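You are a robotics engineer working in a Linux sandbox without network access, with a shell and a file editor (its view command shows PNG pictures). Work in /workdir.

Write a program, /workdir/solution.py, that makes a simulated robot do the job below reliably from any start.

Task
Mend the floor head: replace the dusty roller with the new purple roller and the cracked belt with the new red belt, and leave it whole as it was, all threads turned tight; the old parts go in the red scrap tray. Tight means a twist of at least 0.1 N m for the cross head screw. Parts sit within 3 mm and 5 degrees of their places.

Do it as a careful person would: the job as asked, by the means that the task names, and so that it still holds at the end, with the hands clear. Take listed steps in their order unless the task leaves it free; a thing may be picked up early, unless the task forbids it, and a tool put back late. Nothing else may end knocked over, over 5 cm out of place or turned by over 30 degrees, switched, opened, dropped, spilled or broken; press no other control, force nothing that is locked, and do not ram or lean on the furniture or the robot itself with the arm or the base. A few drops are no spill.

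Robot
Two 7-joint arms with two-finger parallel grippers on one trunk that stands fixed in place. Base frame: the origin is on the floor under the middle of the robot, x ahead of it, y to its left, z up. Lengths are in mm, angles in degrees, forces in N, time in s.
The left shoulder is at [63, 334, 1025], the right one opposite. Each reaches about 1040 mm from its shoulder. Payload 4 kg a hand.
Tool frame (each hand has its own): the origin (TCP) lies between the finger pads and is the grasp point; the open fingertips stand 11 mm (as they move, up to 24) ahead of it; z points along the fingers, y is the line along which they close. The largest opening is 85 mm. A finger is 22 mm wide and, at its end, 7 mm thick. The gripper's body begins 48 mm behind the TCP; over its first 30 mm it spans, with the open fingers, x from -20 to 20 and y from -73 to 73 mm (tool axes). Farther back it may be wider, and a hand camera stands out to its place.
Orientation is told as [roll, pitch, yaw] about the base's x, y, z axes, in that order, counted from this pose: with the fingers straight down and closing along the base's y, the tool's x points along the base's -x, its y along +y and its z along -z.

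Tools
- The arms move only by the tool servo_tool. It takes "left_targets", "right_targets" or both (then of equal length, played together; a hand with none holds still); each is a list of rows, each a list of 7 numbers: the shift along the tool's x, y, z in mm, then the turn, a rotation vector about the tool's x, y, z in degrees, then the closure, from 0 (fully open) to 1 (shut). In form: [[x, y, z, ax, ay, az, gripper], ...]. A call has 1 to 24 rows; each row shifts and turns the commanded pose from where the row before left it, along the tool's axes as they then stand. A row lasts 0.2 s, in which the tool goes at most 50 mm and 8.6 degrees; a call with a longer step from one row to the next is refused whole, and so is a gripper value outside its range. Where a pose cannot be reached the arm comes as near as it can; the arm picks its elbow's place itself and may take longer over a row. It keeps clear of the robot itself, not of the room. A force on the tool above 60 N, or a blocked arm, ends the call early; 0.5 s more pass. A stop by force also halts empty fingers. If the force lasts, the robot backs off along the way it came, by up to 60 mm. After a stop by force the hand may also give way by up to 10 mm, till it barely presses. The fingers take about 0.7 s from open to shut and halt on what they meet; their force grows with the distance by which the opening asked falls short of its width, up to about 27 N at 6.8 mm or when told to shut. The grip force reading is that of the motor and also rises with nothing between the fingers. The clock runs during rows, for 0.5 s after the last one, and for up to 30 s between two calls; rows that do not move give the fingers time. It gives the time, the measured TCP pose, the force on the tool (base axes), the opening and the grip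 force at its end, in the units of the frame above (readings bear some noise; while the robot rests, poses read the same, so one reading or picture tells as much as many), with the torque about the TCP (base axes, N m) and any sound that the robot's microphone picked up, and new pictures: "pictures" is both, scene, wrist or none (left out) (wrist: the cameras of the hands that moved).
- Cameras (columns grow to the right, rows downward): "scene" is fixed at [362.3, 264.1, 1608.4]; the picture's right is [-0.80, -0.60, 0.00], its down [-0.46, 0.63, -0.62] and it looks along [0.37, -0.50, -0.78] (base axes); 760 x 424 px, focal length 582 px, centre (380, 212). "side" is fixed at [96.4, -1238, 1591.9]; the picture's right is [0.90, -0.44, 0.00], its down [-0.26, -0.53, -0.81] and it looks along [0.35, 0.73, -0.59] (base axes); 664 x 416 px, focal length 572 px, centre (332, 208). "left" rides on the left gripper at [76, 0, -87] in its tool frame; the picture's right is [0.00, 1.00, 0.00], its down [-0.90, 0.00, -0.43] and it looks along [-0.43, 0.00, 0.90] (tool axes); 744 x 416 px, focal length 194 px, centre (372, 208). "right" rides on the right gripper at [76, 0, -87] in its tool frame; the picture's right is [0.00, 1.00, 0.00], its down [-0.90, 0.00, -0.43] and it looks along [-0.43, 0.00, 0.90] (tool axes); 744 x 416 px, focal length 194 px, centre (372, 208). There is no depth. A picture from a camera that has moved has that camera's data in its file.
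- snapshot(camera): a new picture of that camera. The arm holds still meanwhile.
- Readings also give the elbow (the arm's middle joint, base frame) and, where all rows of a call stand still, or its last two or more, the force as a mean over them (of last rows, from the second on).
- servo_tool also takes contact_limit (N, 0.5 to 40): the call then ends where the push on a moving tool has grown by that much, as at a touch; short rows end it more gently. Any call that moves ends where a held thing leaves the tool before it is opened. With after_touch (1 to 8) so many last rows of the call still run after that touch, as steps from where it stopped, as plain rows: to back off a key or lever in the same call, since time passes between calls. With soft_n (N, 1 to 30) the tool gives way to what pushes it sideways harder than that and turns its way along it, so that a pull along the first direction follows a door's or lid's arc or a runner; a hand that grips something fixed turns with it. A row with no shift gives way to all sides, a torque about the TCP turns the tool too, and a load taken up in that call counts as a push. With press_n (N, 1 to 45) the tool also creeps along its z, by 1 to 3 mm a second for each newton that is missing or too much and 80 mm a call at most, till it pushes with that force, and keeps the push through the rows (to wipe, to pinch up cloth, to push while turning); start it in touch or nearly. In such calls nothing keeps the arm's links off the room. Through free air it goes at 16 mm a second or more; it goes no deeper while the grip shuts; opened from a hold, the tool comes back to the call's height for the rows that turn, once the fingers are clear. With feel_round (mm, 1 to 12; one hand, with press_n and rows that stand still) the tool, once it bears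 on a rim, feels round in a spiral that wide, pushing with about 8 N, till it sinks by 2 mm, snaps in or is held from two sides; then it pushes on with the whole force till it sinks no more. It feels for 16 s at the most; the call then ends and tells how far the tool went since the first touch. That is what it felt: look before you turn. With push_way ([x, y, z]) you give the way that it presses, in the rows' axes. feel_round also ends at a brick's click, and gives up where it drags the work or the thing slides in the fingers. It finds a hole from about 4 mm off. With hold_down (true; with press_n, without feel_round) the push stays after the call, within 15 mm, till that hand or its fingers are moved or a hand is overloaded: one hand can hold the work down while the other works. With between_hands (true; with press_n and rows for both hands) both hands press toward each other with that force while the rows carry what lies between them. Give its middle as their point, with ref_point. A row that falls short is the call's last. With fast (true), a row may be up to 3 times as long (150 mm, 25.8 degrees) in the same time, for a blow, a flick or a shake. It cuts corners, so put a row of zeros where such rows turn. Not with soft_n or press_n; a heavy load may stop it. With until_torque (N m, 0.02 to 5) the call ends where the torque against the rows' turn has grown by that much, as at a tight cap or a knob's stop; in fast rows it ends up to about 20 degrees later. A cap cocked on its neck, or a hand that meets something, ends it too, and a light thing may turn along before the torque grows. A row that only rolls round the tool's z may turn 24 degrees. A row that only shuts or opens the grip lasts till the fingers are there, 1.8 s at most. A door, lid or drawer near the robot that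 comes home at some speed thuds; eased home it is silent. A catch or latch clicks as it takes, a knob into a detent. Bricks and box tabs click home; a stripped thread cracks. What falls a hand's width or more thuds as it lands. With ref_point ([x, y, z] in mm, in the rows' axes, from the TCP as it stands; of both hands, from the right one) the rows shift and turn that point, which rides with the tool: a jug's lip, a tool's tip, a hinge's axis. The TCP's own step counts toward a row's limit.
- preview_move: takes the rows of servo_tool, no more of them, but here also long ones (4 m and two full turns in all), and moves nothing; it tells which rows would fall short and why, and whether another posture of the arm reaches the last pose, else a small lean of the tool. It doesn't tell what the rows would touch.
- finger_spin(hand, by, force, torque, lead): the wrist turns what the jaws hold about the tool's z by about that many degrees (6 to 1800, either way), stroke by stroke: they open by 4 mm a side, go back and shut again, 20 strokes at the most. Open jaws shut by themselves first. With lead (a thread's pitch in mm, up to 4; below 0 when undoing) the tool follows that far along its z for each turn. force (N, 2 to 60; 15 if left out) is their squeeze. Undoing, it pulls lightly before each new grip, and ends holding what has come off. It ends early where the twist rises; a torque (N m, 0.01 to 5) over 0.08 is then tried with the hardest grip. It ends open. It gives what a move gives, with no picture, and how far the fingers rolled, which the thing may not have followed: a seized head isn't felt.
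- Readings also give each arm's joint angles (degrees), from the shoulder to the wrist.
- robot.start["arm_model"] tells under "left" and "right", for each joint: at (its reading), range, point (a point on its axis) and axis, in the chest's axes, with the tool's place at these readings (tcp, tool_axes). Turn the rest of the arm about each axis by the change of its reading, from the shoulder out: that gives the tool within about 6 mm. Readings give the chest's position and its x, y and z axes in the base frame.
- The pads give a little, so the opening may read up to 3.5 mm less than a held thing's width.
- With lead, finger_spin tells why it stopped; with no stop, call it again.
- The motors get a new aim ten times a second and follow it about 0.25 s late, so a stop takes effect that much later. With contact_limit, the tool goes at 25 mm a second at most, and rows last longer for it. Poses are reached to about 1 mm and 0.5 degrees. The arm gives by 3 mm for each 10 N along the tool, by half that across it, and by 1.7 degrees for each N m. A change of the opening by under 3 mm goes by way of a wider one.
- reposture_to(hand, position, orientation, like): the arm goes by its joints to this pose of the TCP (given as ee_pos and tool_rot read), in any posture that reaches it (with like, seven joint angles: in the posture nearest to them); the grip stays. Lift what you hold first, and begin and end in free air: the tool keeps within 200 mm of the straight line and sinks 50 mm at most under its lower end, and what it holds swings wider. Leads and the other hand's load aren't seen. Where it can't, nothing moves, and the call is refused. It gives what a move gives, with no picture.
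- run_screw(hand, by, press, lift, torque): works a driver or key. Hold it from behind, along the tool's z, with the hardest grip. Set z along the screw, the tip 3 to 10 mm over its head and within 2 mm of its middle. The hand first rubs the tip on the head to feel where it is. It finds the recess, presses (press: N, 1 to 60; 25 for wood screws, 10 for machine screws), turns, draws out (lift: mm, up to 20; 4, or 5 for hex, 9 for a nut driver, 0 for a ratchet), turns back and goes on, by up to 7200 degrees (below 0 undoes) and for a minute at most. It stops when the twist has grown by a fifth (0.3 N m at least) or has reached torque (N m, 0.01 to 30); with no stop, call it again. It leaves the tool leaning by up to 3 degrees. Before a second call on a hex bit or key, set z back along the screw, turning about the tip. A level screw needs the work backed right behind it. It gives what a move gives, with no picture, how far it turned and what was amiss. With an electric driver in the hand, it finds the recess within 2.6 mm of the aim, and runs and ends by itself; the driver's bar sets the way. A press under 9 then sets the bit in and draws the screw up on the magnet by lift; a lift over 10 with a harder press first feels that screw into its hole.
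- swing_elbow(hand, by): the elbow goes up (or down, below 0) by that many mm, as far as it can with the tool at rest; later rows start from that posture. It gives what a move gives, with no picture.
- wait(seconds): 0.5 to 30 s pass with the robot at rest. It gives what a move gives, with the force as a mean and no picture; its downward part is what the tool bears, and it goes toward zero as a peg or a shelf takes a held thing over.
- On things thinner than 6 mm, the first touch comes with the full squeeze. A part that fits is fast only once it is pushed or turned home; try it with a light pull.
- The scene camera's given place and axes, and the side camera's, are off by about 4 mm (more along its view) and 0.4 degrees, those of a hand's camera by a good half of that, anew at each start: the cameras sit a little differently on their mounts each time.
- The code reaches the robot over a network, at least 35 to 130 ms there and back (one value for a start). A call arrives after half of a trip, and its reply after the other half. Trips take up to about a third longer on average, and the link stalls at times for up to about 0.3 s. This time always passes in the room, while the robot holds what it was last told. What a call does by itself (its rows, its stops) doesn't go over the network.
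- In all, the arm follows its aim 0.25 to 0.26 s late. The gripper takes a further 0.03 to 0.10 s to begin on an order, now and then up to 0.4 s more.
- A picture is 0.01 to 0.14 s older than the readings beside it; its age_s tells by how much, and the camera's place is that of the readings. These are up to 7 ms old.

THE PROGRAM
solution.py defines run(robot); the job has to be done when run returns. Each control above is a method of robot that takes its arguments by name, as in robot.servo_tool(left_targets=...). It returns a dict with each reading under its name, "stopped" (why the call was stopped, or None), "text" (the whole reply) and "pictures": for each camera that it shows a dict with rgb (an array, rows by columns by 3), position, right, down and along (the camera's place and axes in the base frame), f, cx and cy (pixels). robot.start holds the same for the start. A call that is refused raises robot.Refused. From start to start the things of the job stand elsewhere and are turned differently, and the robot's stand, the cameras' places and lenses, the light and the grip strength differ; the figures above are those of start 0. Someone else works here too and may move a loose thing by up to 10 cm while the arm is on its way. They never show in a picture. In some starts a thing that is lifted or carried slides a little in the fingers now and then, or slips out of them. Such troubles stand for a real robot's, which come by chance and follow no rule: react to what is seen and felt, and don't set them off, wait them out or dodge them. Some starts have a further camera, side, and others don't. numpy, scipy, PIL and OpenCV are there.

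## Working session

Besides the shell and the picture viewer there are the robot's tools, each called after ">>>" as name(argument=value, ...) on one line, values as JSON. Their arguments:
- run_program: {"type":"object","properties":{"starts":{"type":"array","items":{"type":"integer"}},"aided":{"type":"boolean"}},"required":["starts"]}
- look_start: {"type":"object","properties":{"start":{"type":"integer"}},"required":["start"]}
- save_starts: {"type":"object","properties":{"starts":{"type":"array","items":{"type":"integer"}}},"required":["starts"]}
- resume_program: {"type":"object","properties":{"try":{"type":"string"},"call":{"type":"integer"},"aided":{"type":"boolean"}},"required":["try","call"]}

Start 0 reads:
t: 0.0
left_ee_pos: [375.8, -16.8, 1092.6]
left_tool_rot: [0.0, 0.0, 0.0]
left_contact_force: [0.5, 0.8, 0.0]
left_moment: [0.01, 0.0, 0.01]
left_gripper_width: 85.1
left_finger_force: 0.1
left_joint angles: [34.4, 23.2, -21.3, 70.3, 8.2, 87.9, 125.7]
left_elbow: [196.3, 241.5, 1414.0]
right_ee_pos: [467.1, -492.1, 1093.2]
right_tool_rot: [0.0, 0.0, 0.0]
right_contact_force: [0.1, -0.2, -0.3]
right_moment: [0.0, -0.02, 0.01]
right_gripper_width: 85.3
right_finger_force: 0.0
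right_joint angles: [12.4, 21.3, 51.7, 78.5, -16.6, 88.0, -142.1]
right_elbow: [214.2, -305.2, 1414.4]
chest position: [0.1, 0.0, 1024.7]
chest axes: [[1.0, -0.0004, 0.0], [0.0004, 1.0, 0.0], [0.0, 0.0, 1.0]]
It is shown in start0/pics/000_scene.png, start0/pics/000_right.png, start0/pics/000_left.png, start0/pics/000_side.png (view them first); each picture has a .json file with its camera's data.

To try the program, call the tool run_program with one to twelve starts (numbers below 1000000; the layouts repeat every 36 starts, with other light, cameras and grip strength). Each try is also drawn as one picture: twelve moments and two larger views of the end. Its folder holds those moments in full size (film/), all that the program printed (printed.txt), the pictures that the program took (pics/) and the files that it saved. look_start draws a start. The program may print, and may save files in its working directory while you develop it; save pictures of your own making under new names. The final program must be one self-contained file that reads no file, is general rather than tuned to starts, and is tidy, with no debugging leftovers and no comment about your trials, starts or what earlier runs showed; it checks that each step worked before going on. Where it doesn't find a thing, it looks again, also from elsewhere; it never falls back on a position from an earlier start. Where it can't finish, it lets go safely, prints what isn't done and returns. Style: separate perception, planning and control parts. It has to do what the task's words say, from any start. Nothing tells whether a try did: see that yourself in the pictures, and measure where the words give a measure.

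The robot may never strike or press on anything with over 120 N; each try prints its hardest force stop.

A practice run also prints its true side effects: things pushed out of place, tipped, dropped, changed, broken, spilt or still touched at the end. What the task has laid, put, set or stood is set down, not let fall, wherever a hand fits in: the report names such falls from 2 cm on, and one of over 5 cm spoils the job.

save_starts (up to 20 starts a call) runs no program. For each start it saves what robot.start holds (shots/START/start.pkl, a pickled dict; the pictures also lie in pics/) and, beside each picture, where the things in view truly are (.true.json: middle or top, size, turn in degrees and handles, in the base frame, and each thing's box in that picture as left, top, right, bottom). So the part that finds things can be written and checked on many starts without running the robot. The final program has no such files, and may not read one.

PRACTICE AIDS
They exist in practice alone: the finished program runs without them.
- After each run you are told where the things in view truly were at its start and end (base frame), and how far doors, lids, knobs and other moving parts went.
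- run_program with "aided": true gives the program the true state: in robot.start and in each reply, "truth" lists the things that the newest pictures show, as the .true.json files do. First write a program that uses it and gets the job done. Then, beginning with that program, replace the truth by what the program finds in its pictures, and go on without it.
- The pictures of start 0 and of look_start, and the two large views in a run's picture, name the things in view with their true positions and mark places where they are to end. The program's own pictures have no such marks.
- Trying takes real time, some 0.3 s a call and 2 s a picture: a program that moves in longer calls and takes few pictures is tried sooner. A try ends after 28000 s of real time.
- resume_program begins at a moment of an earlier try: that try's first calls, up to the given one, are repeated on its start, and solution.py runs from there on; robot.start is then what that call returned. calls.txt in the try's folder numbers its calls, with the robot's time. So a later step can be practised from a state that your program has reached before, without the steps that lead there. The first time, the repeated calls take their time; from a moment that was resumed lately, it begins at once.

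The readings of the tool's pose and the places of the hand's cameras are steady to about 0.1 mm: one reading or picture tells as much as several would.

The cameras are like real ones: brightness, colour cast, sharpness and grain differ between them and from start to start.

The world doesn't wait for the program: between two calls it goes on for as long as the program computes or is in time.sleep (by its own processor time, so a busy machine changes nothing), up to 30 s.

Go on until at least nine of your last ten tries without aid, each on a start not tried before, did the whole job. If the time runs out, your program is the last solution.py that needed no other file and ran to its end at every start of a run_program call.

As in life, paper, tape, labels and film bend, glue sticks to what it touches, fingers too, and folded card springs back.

```bash
cd /workdir; ls -laR . | head -50; cat start0/pics/*.json; nproc; free -g; python3 -c "import cv2, scipy, numpy; print(cv2.__version__, scipy.__version__, numpy.__version__)"
```

```text
.:
total 16
drwxr-xr-x  4 agent agent 4096 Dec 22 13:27 .
drwxr-xr-x 22 root  root  4096 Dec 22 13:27 ..
drwxr-xr-x  2 agent agent 4096 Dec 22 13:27 pics
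drwxr-xr-x  3 agent agent 4096 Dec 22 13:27 start0

./pics:
total 8
drwxr-xr-x 2 agent agent 4096 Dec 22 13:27 .
drwxr-xr-x 4 agent agent 4096 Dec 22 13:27 ..

./start0:
total 12
drwxr-xr-x 3 agent agent 4096 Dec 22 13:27 .
drwxr-xr-x 4 agent agent 4096 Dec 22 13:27 ..
drwxr-xr-x 2 agent agent 4096 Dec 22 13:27 pics

./start0/pics:
total 1696
drwxr-xr-x 2 agent agent   4096 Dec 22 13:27 .
drwxr-xr-x 3 agent agent   4096 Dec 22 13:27 ..
-rw-r--r-- 1 agent agent    191 Jan  1  1970 000_left.json
-rw-r--r-- 1 agent agent 437590 Jan  1  1970 000_left.png
-rw-r--r-- 1 agent agent    193 Jan  1  1970 000_right.json
-rw-r--r-- 1 agent agent 386913 Jan  1  1970 000_right.png
-rw-r--r-- 1 agent agent    196 Jan  1  1970 000_scene.json
-rw-r--r-- 1 agent agent 461763 Jan  1  1970 000_scene.png
-rw-r--r-- 1 agent agent    190 Jan  1  1970 000_side.json
-rw-r--r-- 1 agent agent 419425 Jan  1  1970 000_side.png
{"position": [300.1, -16.8, 1179.8], "right": [-0.0001, 1.0, 0.0011], "down": [0.903, -0.0004, 0.4296], "along": [0.4296, 0.001, -0.903], "f": 193.9, "cx": 372.0, "cy": 208.0, "age_s": 0.033}{"position": [392.2, -490.7, 1180.1], "right": [-0.0002, 1.0, 0.0009], "down": [0.903, -0.0002, 0.4296], "along": [0.4296, 0.0009, -0.903], "f": 193.9, "cx": 372.0, "cy": 208.0, "age_s": 0.031}{"position": [362.3, 264.1, 1608.4], "right": [-0.8035, -0.5953, 0.0], "down": [-0.4649, 0.6274, -0.6248], "along": [0.3719, -0.502, -0.7808], "f": 582.5, "cx": 380.0, "cy": 212.0, "age_s": 0.059}{"position": [96.4, -1238.0, 1591.9], "right": [0.9, -0.4358, 0.0], "down": [-0.2556, -0.5278, -0.81], "along": [0.353, 0.729, -0.5865], "f": 571.5, "cx": 332.0, "cy": 208.0, "age_s": 0.071}2
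               total        used        free      shared  buff/cache   available
Mem:               3           0           3           0           0           3
Swap:              0           0           0
4.12.0 1.16.1 2.3.5
```

View /workdir/start0/pics/000_scene.png

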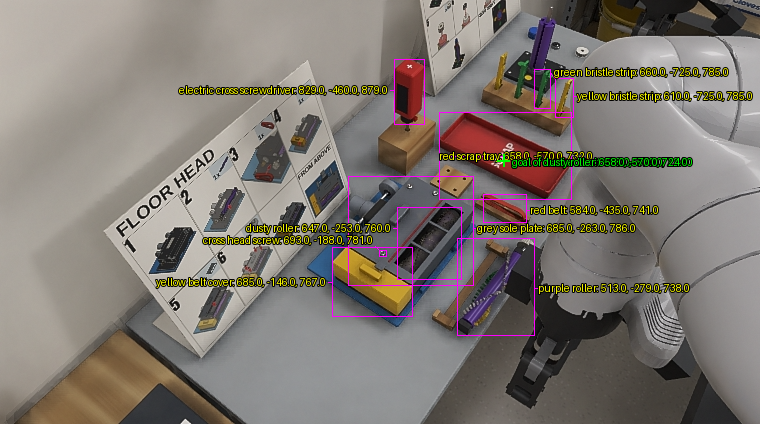

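View /workdir/start0/pics/000_right.png

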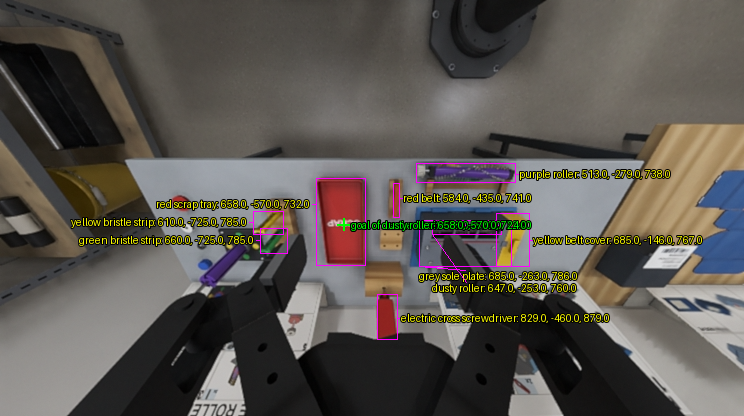

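View /workdir/start0/pics/000_left.png

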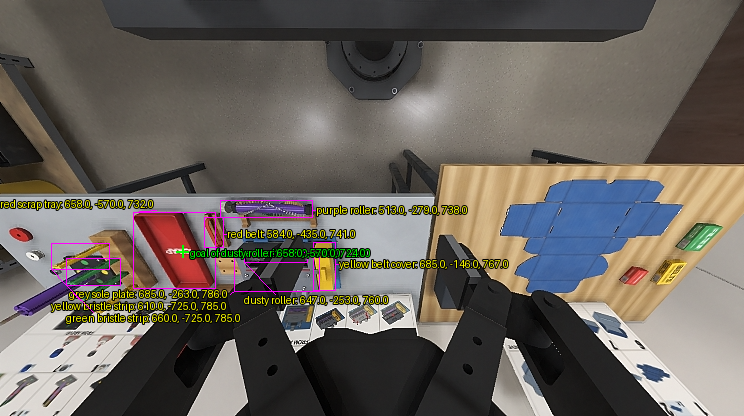

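View /workdir/start0/pics/000_side.png

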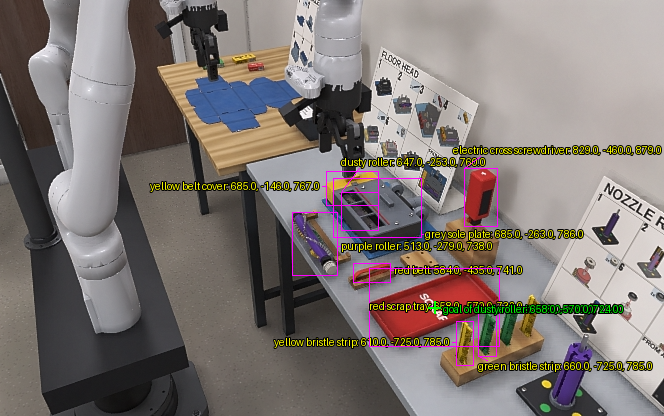

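>>> save_starts(starts=[0,1,2,3,4,5,6,7,8,9,10,11,12,13,14,15,16,17,18,19])

```text
shots/0: start.pkl, pics/000_scene.true.json, pics/000_right.true.json, pics/000_left.true.json, pics/000_side.true.json
shots/1: start.pkl, pics/000_scene.true.json, pics/000_right.true.json, pics/000_left.true.json, pics/000_side.true.json
shots/2: start.pkl, pics/000_scene.true.json, pics/000_right.true.json, pics/000_left.true.json, pics/000_side.true.json
shots/3: start.pkl, pics/000_scene.true.json, pics/000_right.true.json, pics/000_left.true.json, pics/000_side.true.json
shots/4: start.pkl, pics/000_scene.true.json, pics/000_right.true.json, pics/000_left.true.json, pics/000_side.true.json
shots/5: start.pkl, pics/000_scene.true.json, pics/000_right.true.json, pics/000_left.true.json, pics/000_side.true.json
shots/6: start.pkl, pics/000_scene.true.json, pics/000_right.true.json, pics/000_left.true.json, pics/000_side.true.json
shots/7: start.pkl, pics/000_scene.true.json, pics/000_right.true.json, pics/000_left.true.json, pics/000_side.true.json
shots/8: start.pkl, pics/000_scene.true.json, pics/000_right.true.json, pics/000_left.true.json, pics/000_side.true.json
shots/9: start.pkl, pics/000_scene.true.json, pics/000_right.true.json, pics/000_left.true.json, pics/000_side.true.json
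shots/10: start.pkl, pics/000_scene.true.json, pics/000_right.true.json, pics/000_left.true.json, pics/000_side.true.json
shots/11: start.pkl, pics/000_scene.true.json, pics/000_right.true.json, pics/000_left.true.json, pics/000_side.true.json
shots/12: start.pkl, pics/000_scene.true.json, pics/000_right.true.json, pics/000_left.true.json, pics/000_side.true.json
shots/13: start.pkl, pics/000_scene.true.json, pics/000_right.true.json, pics/000_left.true.json, pics/000_side.true.json
shots/14: start.pkl, pics/000_scene.true.json, pics/000_right.true.json, pics/000_left.true.json, pics/000_side.true.json
shots/15: start.pkl, pics/000_scene.true.json, pics/000_right.true.json, pics/000_left.true.json, pics/000_side.true.json
shots/16: start.pkl, pics/000_scene.true.json, pics/000_right.true.json, pics/000_left.true.json, pics/000_side.true.json
shots/17: start.pkl, pics/000_scene.true.json, pics/000_right.true.json, pics/000_left.true.json, pics/000_side.true.json
shots/18: start.pkl, pics/000_scene.true.json, pics/000_right.true.json, pics/000_left.true.json, pics/000_side.true.json
shots/19: start.pkl, pics/000_scene.true.json, pics/000_right.true.json, pics/000_left.true.json, pics/000_side.true.json
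```

```bash
cd /workdir; ls -R shots | head -30; cat shots/0/pics/*scene.true.json; python3 -c "
import pickle
d=pickle.load(open('shots/0/start.pkl','rb'))
for k,v in d.items():
    if k=='pictures': print({c:list(p.keys()) for c,p in v.items()})
    else: print(k,v)
"
```

```text
shots:
0
1
10
11
12
13
14
15
16
17
18
19
2
3
4
5
6
7
8
9

shots/0:
pics
start.pkl

shots/0/pics:
000_left.json
000_left.png
000_left.true.json
{"time_s": 0.0, "things": [{"name": "purple roller", "centre": [513.0, -279.0, 738.0], "size": [220.0, 37.0, 37.0], "yaw": 88.0, "tilt": 0, "foot_top_z": [720.0, 757.0], "box": [457, 238, 534, 335]}, {"name": "red belt", "centre": [584.0, -435.0, 741.0], "size": [9.0, 88.0, 31.0], "yaw": -90.0, "tilt": 2, "foot_top_z": [723.0, 758.0], "box": [483, 194, 526, 222]}, {"name": "yellow belt cover", "centre": [685.0, -146.0, 767.0], "size": [42.0, 136.0, 55.0], "yaw": -90.0, "tilt": 0, "foot_top_z": [740.0, 795.0], "box": [332, 247, 412, 316]}, {"name": "grey sole plate", "centre": [685.0, -263.0, 786.0], "size": [210.0, 136.0, 22.0], "yaw": -90.0, "tilt": 0, "foot_top_z": [775.0, 797.0], "box": [348, 176, 473, 285]}, {"name": "cross head screw", "centre": [693.0, -188.0, 781.0], "size": [11.0, 11.0, 13.0], "yaw": -90.0, "tilt": 0, "foot_top_z": [775.0, 788.0], "box": [379, 250, 386, 256]}, {"name": "dusty roller", "centre": [647.0, -253.0, 760.0], "size": [220.0, 37.0, 37.0], "yaw": -90.0, "tilt": 0, "foot_top_z": [742.0, 779.0], "box": [397, 207, 461, 279]}, {"name": "scrap", "top": [658.0, -570.0, 724.0], "size": [104.0, 249.0], "yaw": -90.0}, {"name": "yellow bristle strip", "centre": [610.0, -725.0, 785.0], "size": [23.0, 9.0, 119.0], "yaw": -90.0, "tilt": 0, "foot_top_z": [726.0, 845.0], "box": [555, 78, 573, 117]}, {"name": "electric cross screwdriver",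 "centre": [829.0, -460.0, 879.0], "size": [42.0, 42.0, 134.0], "yaw": -90.0, "tilt": 0, "foot_top_z": [812.0, 946.0], "box": [394, 59, 424, 124]}, {"name": "red scrap tray", "centre": [658.0, -570.0, 732.0], "size": [110.0, 255.0, 24.0], "yaw": -90.0, "tilt": 0, "foot_top_z": [720.0, 744.0], "box": [439, 112, 571, 199]}, {"name": "green bristle strip", "centre": [660.0, -725.0, 785.0], "size": [23.0, 9.0, 119.0], "yaw": -90.0, "tilt": 0, "foot_top_z": [726.0, 845.0], "box": [534, 69, 550, 108]}]}stopped None
text t: 0.0
left_ee_pos: [375.8, -16.8, 1092.6]
left_tool_rot: [0.0, 0.0, 0.0]
left_contact_force: [0.5, 0.8, 0.0]
left_moment: [0.01, 0.0, 0.01]
left_gripper_width: 85.1
left_finger_force: 0.1
left_joint angles: [34.4, 23.2, -21.3, 70.3, 8.2, 87.9, 125.7]
left_elbow: [196.3, 241.5, 1414.0]
right_ee_pos: [467.1, -492.1, 1093.2]
right_tool_rot: [0.0, 0.0, 0.0]
right_contact_force: [0.1, -0.2, -0.3]
right_moment: [0.0, -0.02, 0.01]
right_gripper_width: 85.3
right_finger_force: 0.0
right_joint angles: [12.4, 21.3, 51.7, 78.5, -16.6, 88.0, -142.1]
right_elbow: [214.2, -305.2, 1414.4]
chest position: [0.1, 0.0, 1024.7]
chest axes: [[1.0, -0.0004, 0.0], [0.0004, 1.0, 0.0], [0.0, 0.0, 1.0]]
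t 0.0
left_ee_pos [375.8, -16.8, 1092.6]
left_tool_rot [0.0, 0.0, 0.0]
left_contact_force [0.5, 0.8, 0.0]
left_moment [0.01, 0.0, 0.01]
left_gripper_width 85.1
left_finger_force 0.1
left_joint angles [34.4, 23.2, -21.3, 70.3, 8.2, 87.9, 125.7]
left_elbow [196.3, 241.5, 1414.0]
right_ee_pos [467.1, -492.1, 1093.2]
right_tool_rot [0.0, 0.0, 0.0]
right_contact_force [0.1, -0.2, -0.3]
right_moment [0.0, -0.02, 0.01]
right_gripper_width 85.3
right_finger_force 0.0
right_joint angles [12.4, 21.3, 51.7, 78.5, -16.6, 88.0, -142.1]
right_elbow [214.2, -305.2, 1414.4]
chest position [0.1, 0.0, 1024.7]
chest axes [[1.0, -0.0004, 0.0], [0.0004, 1.0, 0.0], [0.0, 0.0, 1.0]]
{'scene': ['position', 'right', 'down', 'along', 'f', 'cx', 'cy', 'age_s', 'rgb'], 'right': ['position', 'right', 'down', 'along', 'f', 'cx', 'cy', 'age_s', 'rgb'], 'left': ['position', 'right', 'down', 'along', 'f', 'cx', 'cy', 'age_s', 'rgb'], 'side': ['position', 'right', 'down', 'along', 'f', 'cx', 'cy', 'age_s', 'rgb']}
arm_model {'left': {'at': [34.38, 23.17, -21.26, 70.34, 8.21, 87.92, 125.65], 'range': [[-175.0, 175.0], [-126.0, 126.0], [-175.0, 175.0], [2.0, 145.0], [-175.0, 175.0], [-117.0, 117.0], [-175.0, 175.0]], 'point': [[60.0, 330.0, -128.4], [63.0, 334.4, 0.0], [135.0, 292.9, 193.4], [198.2, 242.5, 387.7], [314.4, 69.5, 381.1], [376.0, -16.6, 377.3], [375.8, -16.8, 209.8]], 'axis': [[0.0, 0.0, -1.0], [0.5647, 0.8253, 0.0], [0.3247, -0.2222, 0.9193], [0.8014, 0.5809, -0.1427], [0.5823, -0.8122, -0.0361], [0.8127, 0.5827, 0.0], [0.0001, -0.0002, -1.0]], 'slides': [False, False, False, False, False, False, False], 'tcp': [375.9, -16.8, 67.8], 'tool_axes': [[-1.0, 0.0003, -0.0001], [0.0003, 1.0, -0.0002], [0.0001, -0.0002, -1.0]]}, 'right': {'at': [12.41, 21.29, 51.71, 78.45, -16.56, 88.04, -142.13], 'range':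 [[-175.0, 175.0], [-126.0, 126.0], [-175.0, 175.0], [2.0, 145.0], [-175.0, 175.0], [-117.0, 117.0], [-175.0, 175.0]], 'point': [[60.0, -330.0, -128.4], [61.2, -335.3, 0.0], [137.1, -325.1, 196.0], [215.4, -303.8, 390.2], [383.5, -426.9, 381.4], [467.2, -491.8, 377.8], [467.3, -491.7, 210.3]], 'axis': [[0.0, 0.0, 1.0], [-0.2149, 0.9766, 0.0], [-0.3545, -0.078, -0.9318], [0.5811, 0.7624, -0.2849], [-0.7887, 0.6138, 0.0339], [0.6142, 0.7892, 0.0], [-0.0002, 0.0002, 1.0]], 'slides': [False, False, False, False, False, False, False], 'tcp': [467.3, -491.7, 68.3], 'tool_axes': [[-1.0, 0.0004, -0.0002], [0.0004, 1.0, -0.0002], [0.0002, -0.0002, -1.0]]}}
```

```bash
cd /workdir; cat > truth_tab.py <<'E'
import json,glob,pickle,sys
for s in map(int,sys.argv[1:]):
    T={}
    for f in glob.glob(f'shots/{s}/pics/*.true.json'):
        for t in json.load(open(f))['things']: T[t['name']]=t
    d=pickle.load(open(f'shots/{s}/start.pkl','rb'))
    print(s,list(d['pictures']),d['left_ee_pos'],d['right_ee_pos'],d['chest position'], d['pictures']['scene']['position'],d['pictures']['right']['f'])
    for n in sorted(T):
        t=T[n]; print('    ',n,t.get('centre',t.get('top')),t['size'],t.get('yaw'),t.get('tilt'),t.get('foot_top_z'), t.get('handles',''))
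E
python3 truth_tab.py 0 1 2 3 4 5 6 7
```

```text
0 ['scene', 'right', 'left', 'side'] [375.8, -16.8, 1092.6] [467.1, -492.1, 1093.2] [0.1, 0.0, 1024.7] [ 362.3  264.1 1608.4] 193.9
     cross head screw [693.0, -188.0, 781.0] [11.0, 11.0, 13.0] -90.0 0 [775.0, 788.0] 
     dusty roller [647.0, -253.0, 760.0] [220.0, 37.0, 37.0] -90.0 0 [742.0, 779.0] 
     electric cross screwdriver [829.0, -460.0, 879.0] [42.0, 42.0, 134.0] -90.0 0 [812.0, 946.0] 
     green bristle strip [660.0, -725.0, 785.0] [23.0, 9.0, 119.0] -90.0 0 [726.0, 845.0] 
     grey sole plate [685.0, -263.0, 786.0] [210.0, 136.0, 22.0] -90.0 0 [775.0, 797.0] 
     purple roller [513.0, -279.0, 738.0] [220.0, 37.0, 37.0] 88.0 0 [720.0, 757.0] 
     red belt [584.0, -435.0, 741.0] [9.0, 88.0, 31.0] -90.0 2 [723.0, 758.0] 
     red scrap tray [658.0, -570.0, 732.0] [110.0, 255.0, 24.0] -90.0 0 [720.0, 744.0] 
     scrap [658.0, -570.0, 724.0] [104.0, 249.0] -90.0 None None 
     yellow belt cover [685.0, -146.0, 767.0] [42.0, 136.0, 55.0] -90.0 0 [740.0, 795.0] 
     yellow bristle strip [610.0, -725.0, 785.0] [23.0, 9.0, 119.0] -90.0 0 [726.0, 845.0] 
1 ['scene', 'right', 'left', 'side'] [375.8, 13.8, 1012.6] [467.0, -418.5, 1032.7] [-0.1, 0.2, 1024.9] [ 349.2 -936.3 1473.2] 193.9
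     dusty roller [647.0, -253.0, 760.0] [220.0, 37.0, 37.0] -90.0 0 [742.0, 779.0] 
     electric cross screwdriver [829.0, -460.0, 879.0] [42.0, 42.0, 134.0] -90.0 0 [812.0, 946.0] 
     green bristle strip [660.0, -725.0, 785.0] [23.0, 9.0, 119.0] -90.0 0 [726.0, 845.0] 
     grey sole plate [685.0, -263.0, 786.0] [210.0, 136.0, 22.0] -90.0 0 [775.0, 797.0] 
     purple roller [552.0, -248.0, 743.0] [220.0, 37.0, 37.0] -90.0 0 [724.0, 761.0] 
     red belt [619.0, -402.0, 733.0] [9.0, 88.0, 31.0] 72.0 6 [713.0, 752.0] 
     red scrap tray [658.0, -570.0, 732.0] [110.0, 255.0, 24.0] -90.0 0 [720.0, 744.0] 
     scrap [658.0, -570.0, 724.0] [104.0, 249.0] -90.0 None None 
     yellow belt cover [685.0, -146.0, 767.0] [42.0, 136.0, 55.0] -90.0 0 [740.0, 795.0] 
     yellow bristle strip [610.0, -725.0, 785.0] [23.0, 9.0, 119.0] -90.0 0 [726.0, 845.0] 
2 ['scene', 'right', 'left', 'side'] [374.0, 41.7, 1046.1] [522.7, -427.4, 1042.3] [0.1, 0.2, 1024.8] [ 388.2  302.2 1515.2] 193.9
     cross head screw [741.0, -205.0, 781.0] [11.0, 11.0, 13.0] -90.0 0 [775.0, 788.0] 
     dusty roller [647.0, -253.0, 760.0] [220.0, 37.0, 37.0] -90.0 0 [742.0, 779.0] 
     electric cross screwdriver [829.0, -460.0, 879.0] [42.0, 42.0, 134.0] -90.0 0 [812.0, 946.0] Traceback (most recent call last):
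  File "/workdir/truth_tab.py", line 9, in <module>
    t=T[n]; print('    ',n,t.get('centre',t.get('top')),t['size'],t.get('yaw'),t.get('tilt'),t.get('foot_top_z'), t.get('handles',''))
                                                        ~^^^^^^^^
KeyError: 'size'
```

```bash
cd /workdir; python3 -c "
from PIL import Image
W=Image.new('RGB',(760*3,424*4))
for i in range(12):
    W.paste(Image.open(f'shots/{i}/pics/000_scene.png'),(760*(i%3),424*(i//3)))
W.save('pics/m.png')
im=Image.open('shots/0/pics/000_scene.png').crop((90,40,600,380)).resize((1530,1020),Image.LANCZOS); im.save('pics/a.png')
"
```

```text
(no output)
```

View /workdir/pics/m.png

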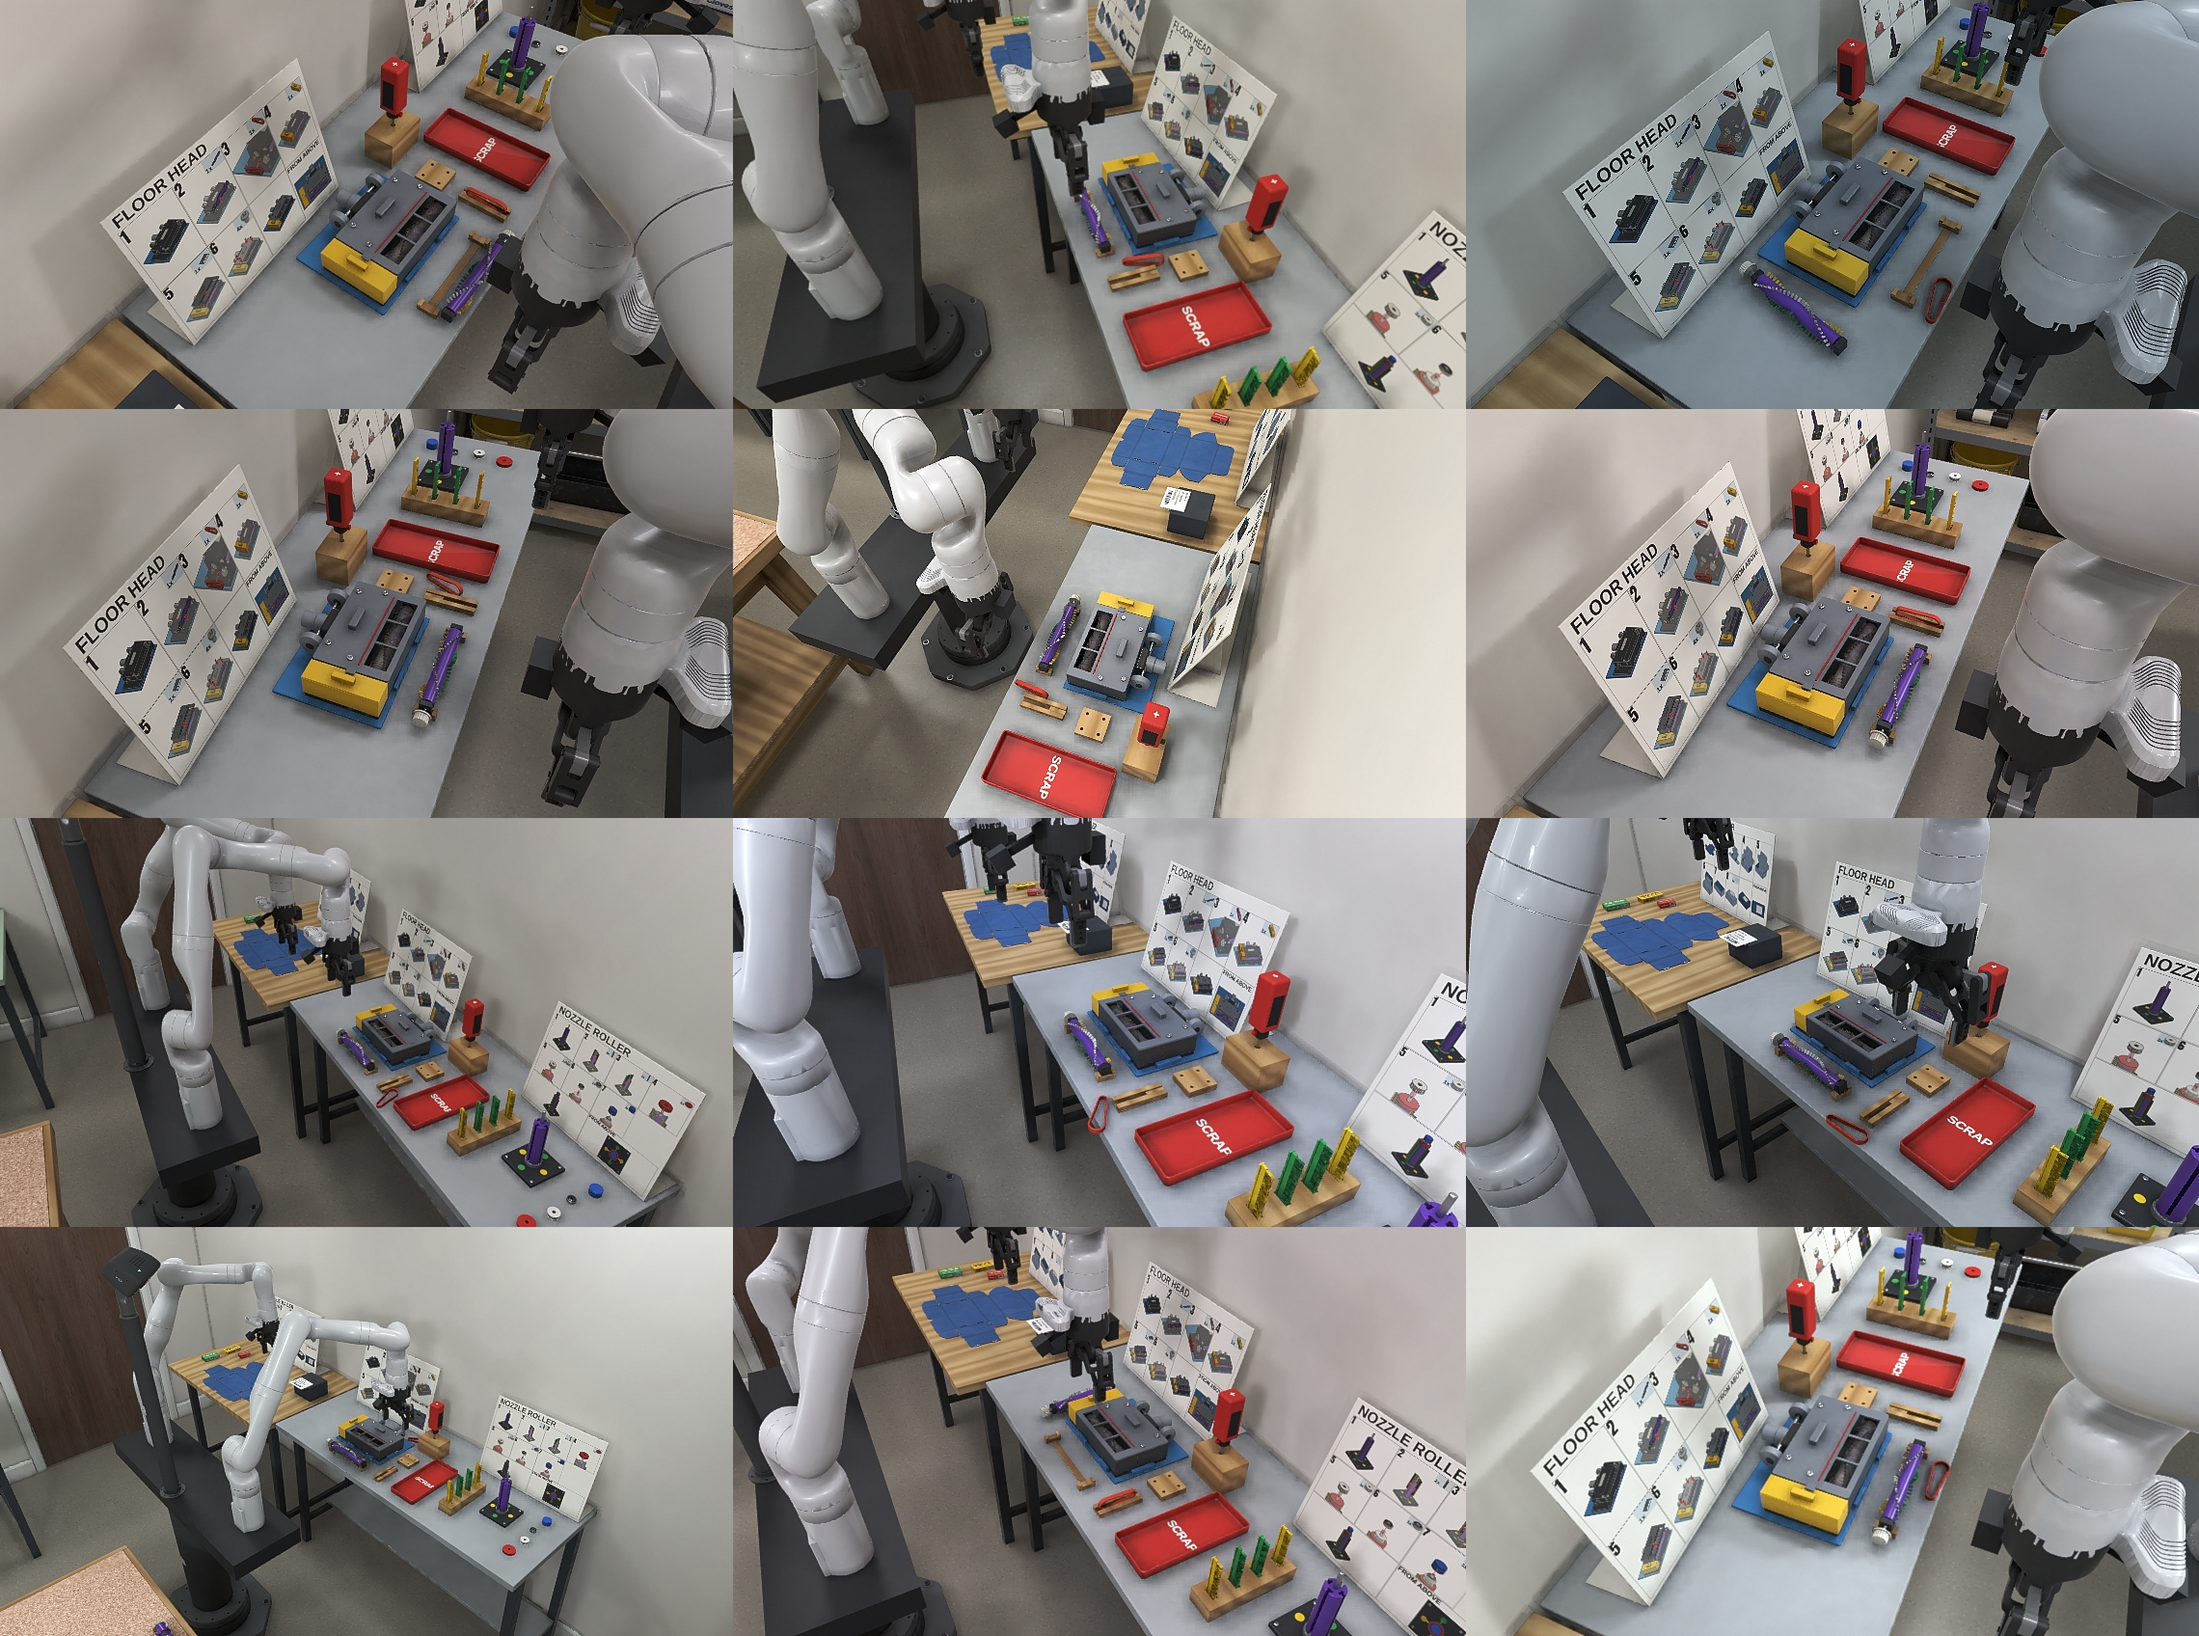

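View /workdir/pics/a.png

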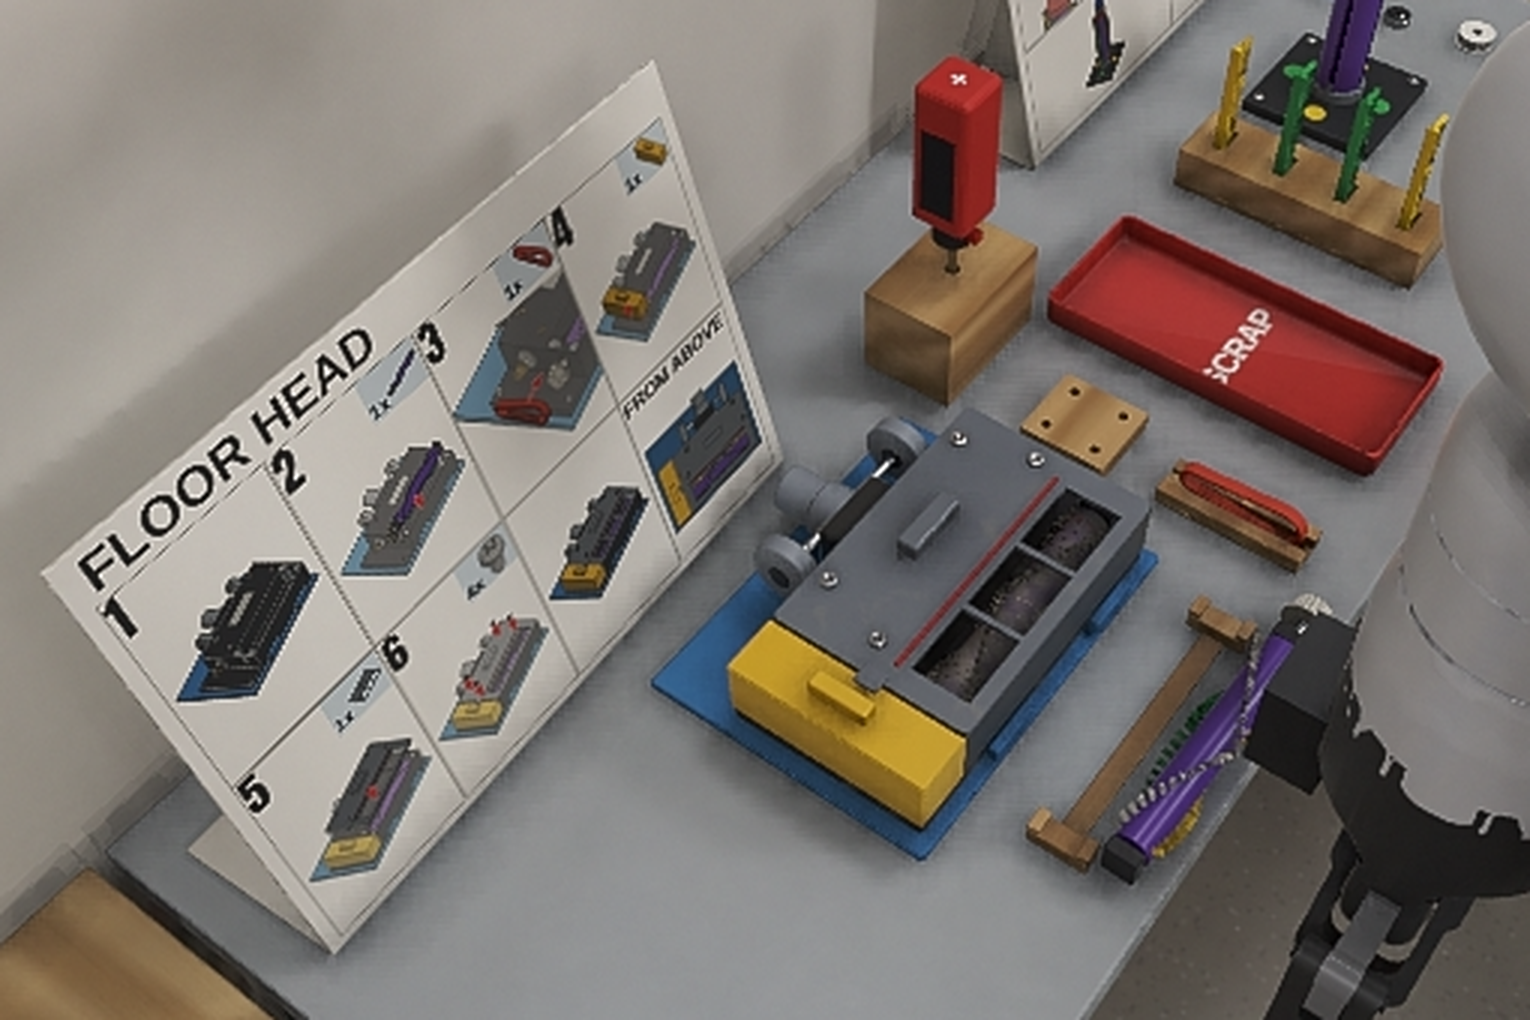

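>>> save_starts(starts=[20,21,22,23,24,25,26,27,28,29,30,31,32,33,34,35,36,37,38,39])

```text
shots/20: start.pkl, pics/000_scene.true.json, pics/000_right.true.json, pics/000_left.true.json, pics/000_side.true.json
shots/21: start.pkl, pics/000_scene.true.json, pics/000_right.true.json, pics/000_left.true.json, pics/000_side.true.json
shots/22: start.pkl, pics/000_scene.true.json, pics/000_right.true.json, pics/000_left.true.json, pics/000_side.true.json
shots/23: start.pkl, pics/000_scene.true.json, pics/000_right.true.json, pics/000_left.true.json, pics/000_side.true.json
shots/24: start.pkl, pics/000_scene.true.json, pics/000_right.true.json, pics/000_left.true.json, pics/000_side.true.json
shots/25: start.pkl, pics/000_scene.true.json, pics/000_right.true.json, pics/000_left.true.json, pics/000_side.true.json
shots/26: start.pkl, pics/000_scene.true.json, pics/000_right.true.json, pics/000_left.true.json, pics/000_side.true.json
shots/27: start.pkl, pics/000_scene.true.json, pics/000_right.true.json, pics/000_left.true.json, pics/000_side.true.json
shots/28: start.pkl, pics/000_scene.true.json, pics/000_right.true.json, pics/000_left.true.json, pics/000_side.true.json
shots/29: start.pkl, pics/000_scene.true.json, pics/000_right.true.json, pics/000_left.true.json, pics/000_side.true.json
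shots/30: start.pkl, pics/000_scene.true.json, pics/000_right.true.json, pics/000_left.true.json, pics/000_side.true.json
shots/31: start.pkl, pics/000_scene.true.json, pics/000_right.true.json, pics/000_left.true.json, pics/000_side.true.json
shots/32: start.pkl, pics/000_scene.true.json, pics/000_right.true.json, pics/000_left.true.json, pics/000_side.true.json
shots/33: start.pkl, pics/000_scene.true.json, pics/000_right.true.json, pics/000_left.true.json, pics/000_side.true.json
shots/34: start.pkl, pics/000_scene.true.json, pics/000_right.true.json, pics/000_left.true.json, pics/000_side.true.json
shots/35: start.pkl, pics/000_scene.true.json, pics/000_right.true.json, pics/000_left.true.json, pics/000_side.true.json
shots/36: start.pkl, pics/000_scene.true.json, pics/000_right.true.json, pics/000_left.true.json, pics/000_side.true.json
shots/37: start.pkl, pics/000_scene.true.json, pics/000_right.true.json, pics/000_left.true.json, pics/000_side.true.json
shots/38: start.pkl, pics/000_scene.true.json, pics/000_right.true.json, pics/000_left.true.json, pics/000_side.true.json
shots/39: start.pkl, pics/000_scene.true.json, pics/000_right.true.json, pics/000_left.true.json, pics/000_side.true.json
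```

```bash
cd /workdir; cat > truth_tab.py <<'E'
import json,glob,pickle,sys
A={}
for s in range(40):
    T={}
    for f in glob.glob(f'shots/{s}/pics/*.true.json'):
        for t in json.load(open(f))['things']: T[(t['name'],tuple(t.get('centre',t.get('top',[]))))]=t
    d=pickle.load(open(f'shots/{s}/start.pkl','rb'))
    print(s,len(d['pictures']),d['left_ee_pos'],d['right_ee_pos'],d['chest position'], d['pictures']['scene']['position'],d['pictures']['right']['f'],d['right_tool_rot'])
    for n in sorted(T):
        t=dict(T[n]); t.pop('box'); t.pop('name')
        A.setdefault(n[0],{}).setdefault(json.dumps(list(t.values())).replace('.0',''),[]).append(s)
for n in A:
    print(n)
    for k,v in A[n].items(): print('   ',k,v)
E
python3 truth_tab.py
```

```text
0 4 [375.8, -16.8, 1092.6] [467.1, -492.1, 1093.2] [0.1, 0.0, 1024.7] [ 362.3  264.1 1608.4] 193.9 [0.0, 0.0, 0.0]Traceback (most recent call last):
  File "/workdir/truth_tab.py", line 10, in <module>
    t=dict(T[n]); t.pop('box'); t.pop('name')
                  ~~~~~^^^^^^^
KeyError: 'box'
```

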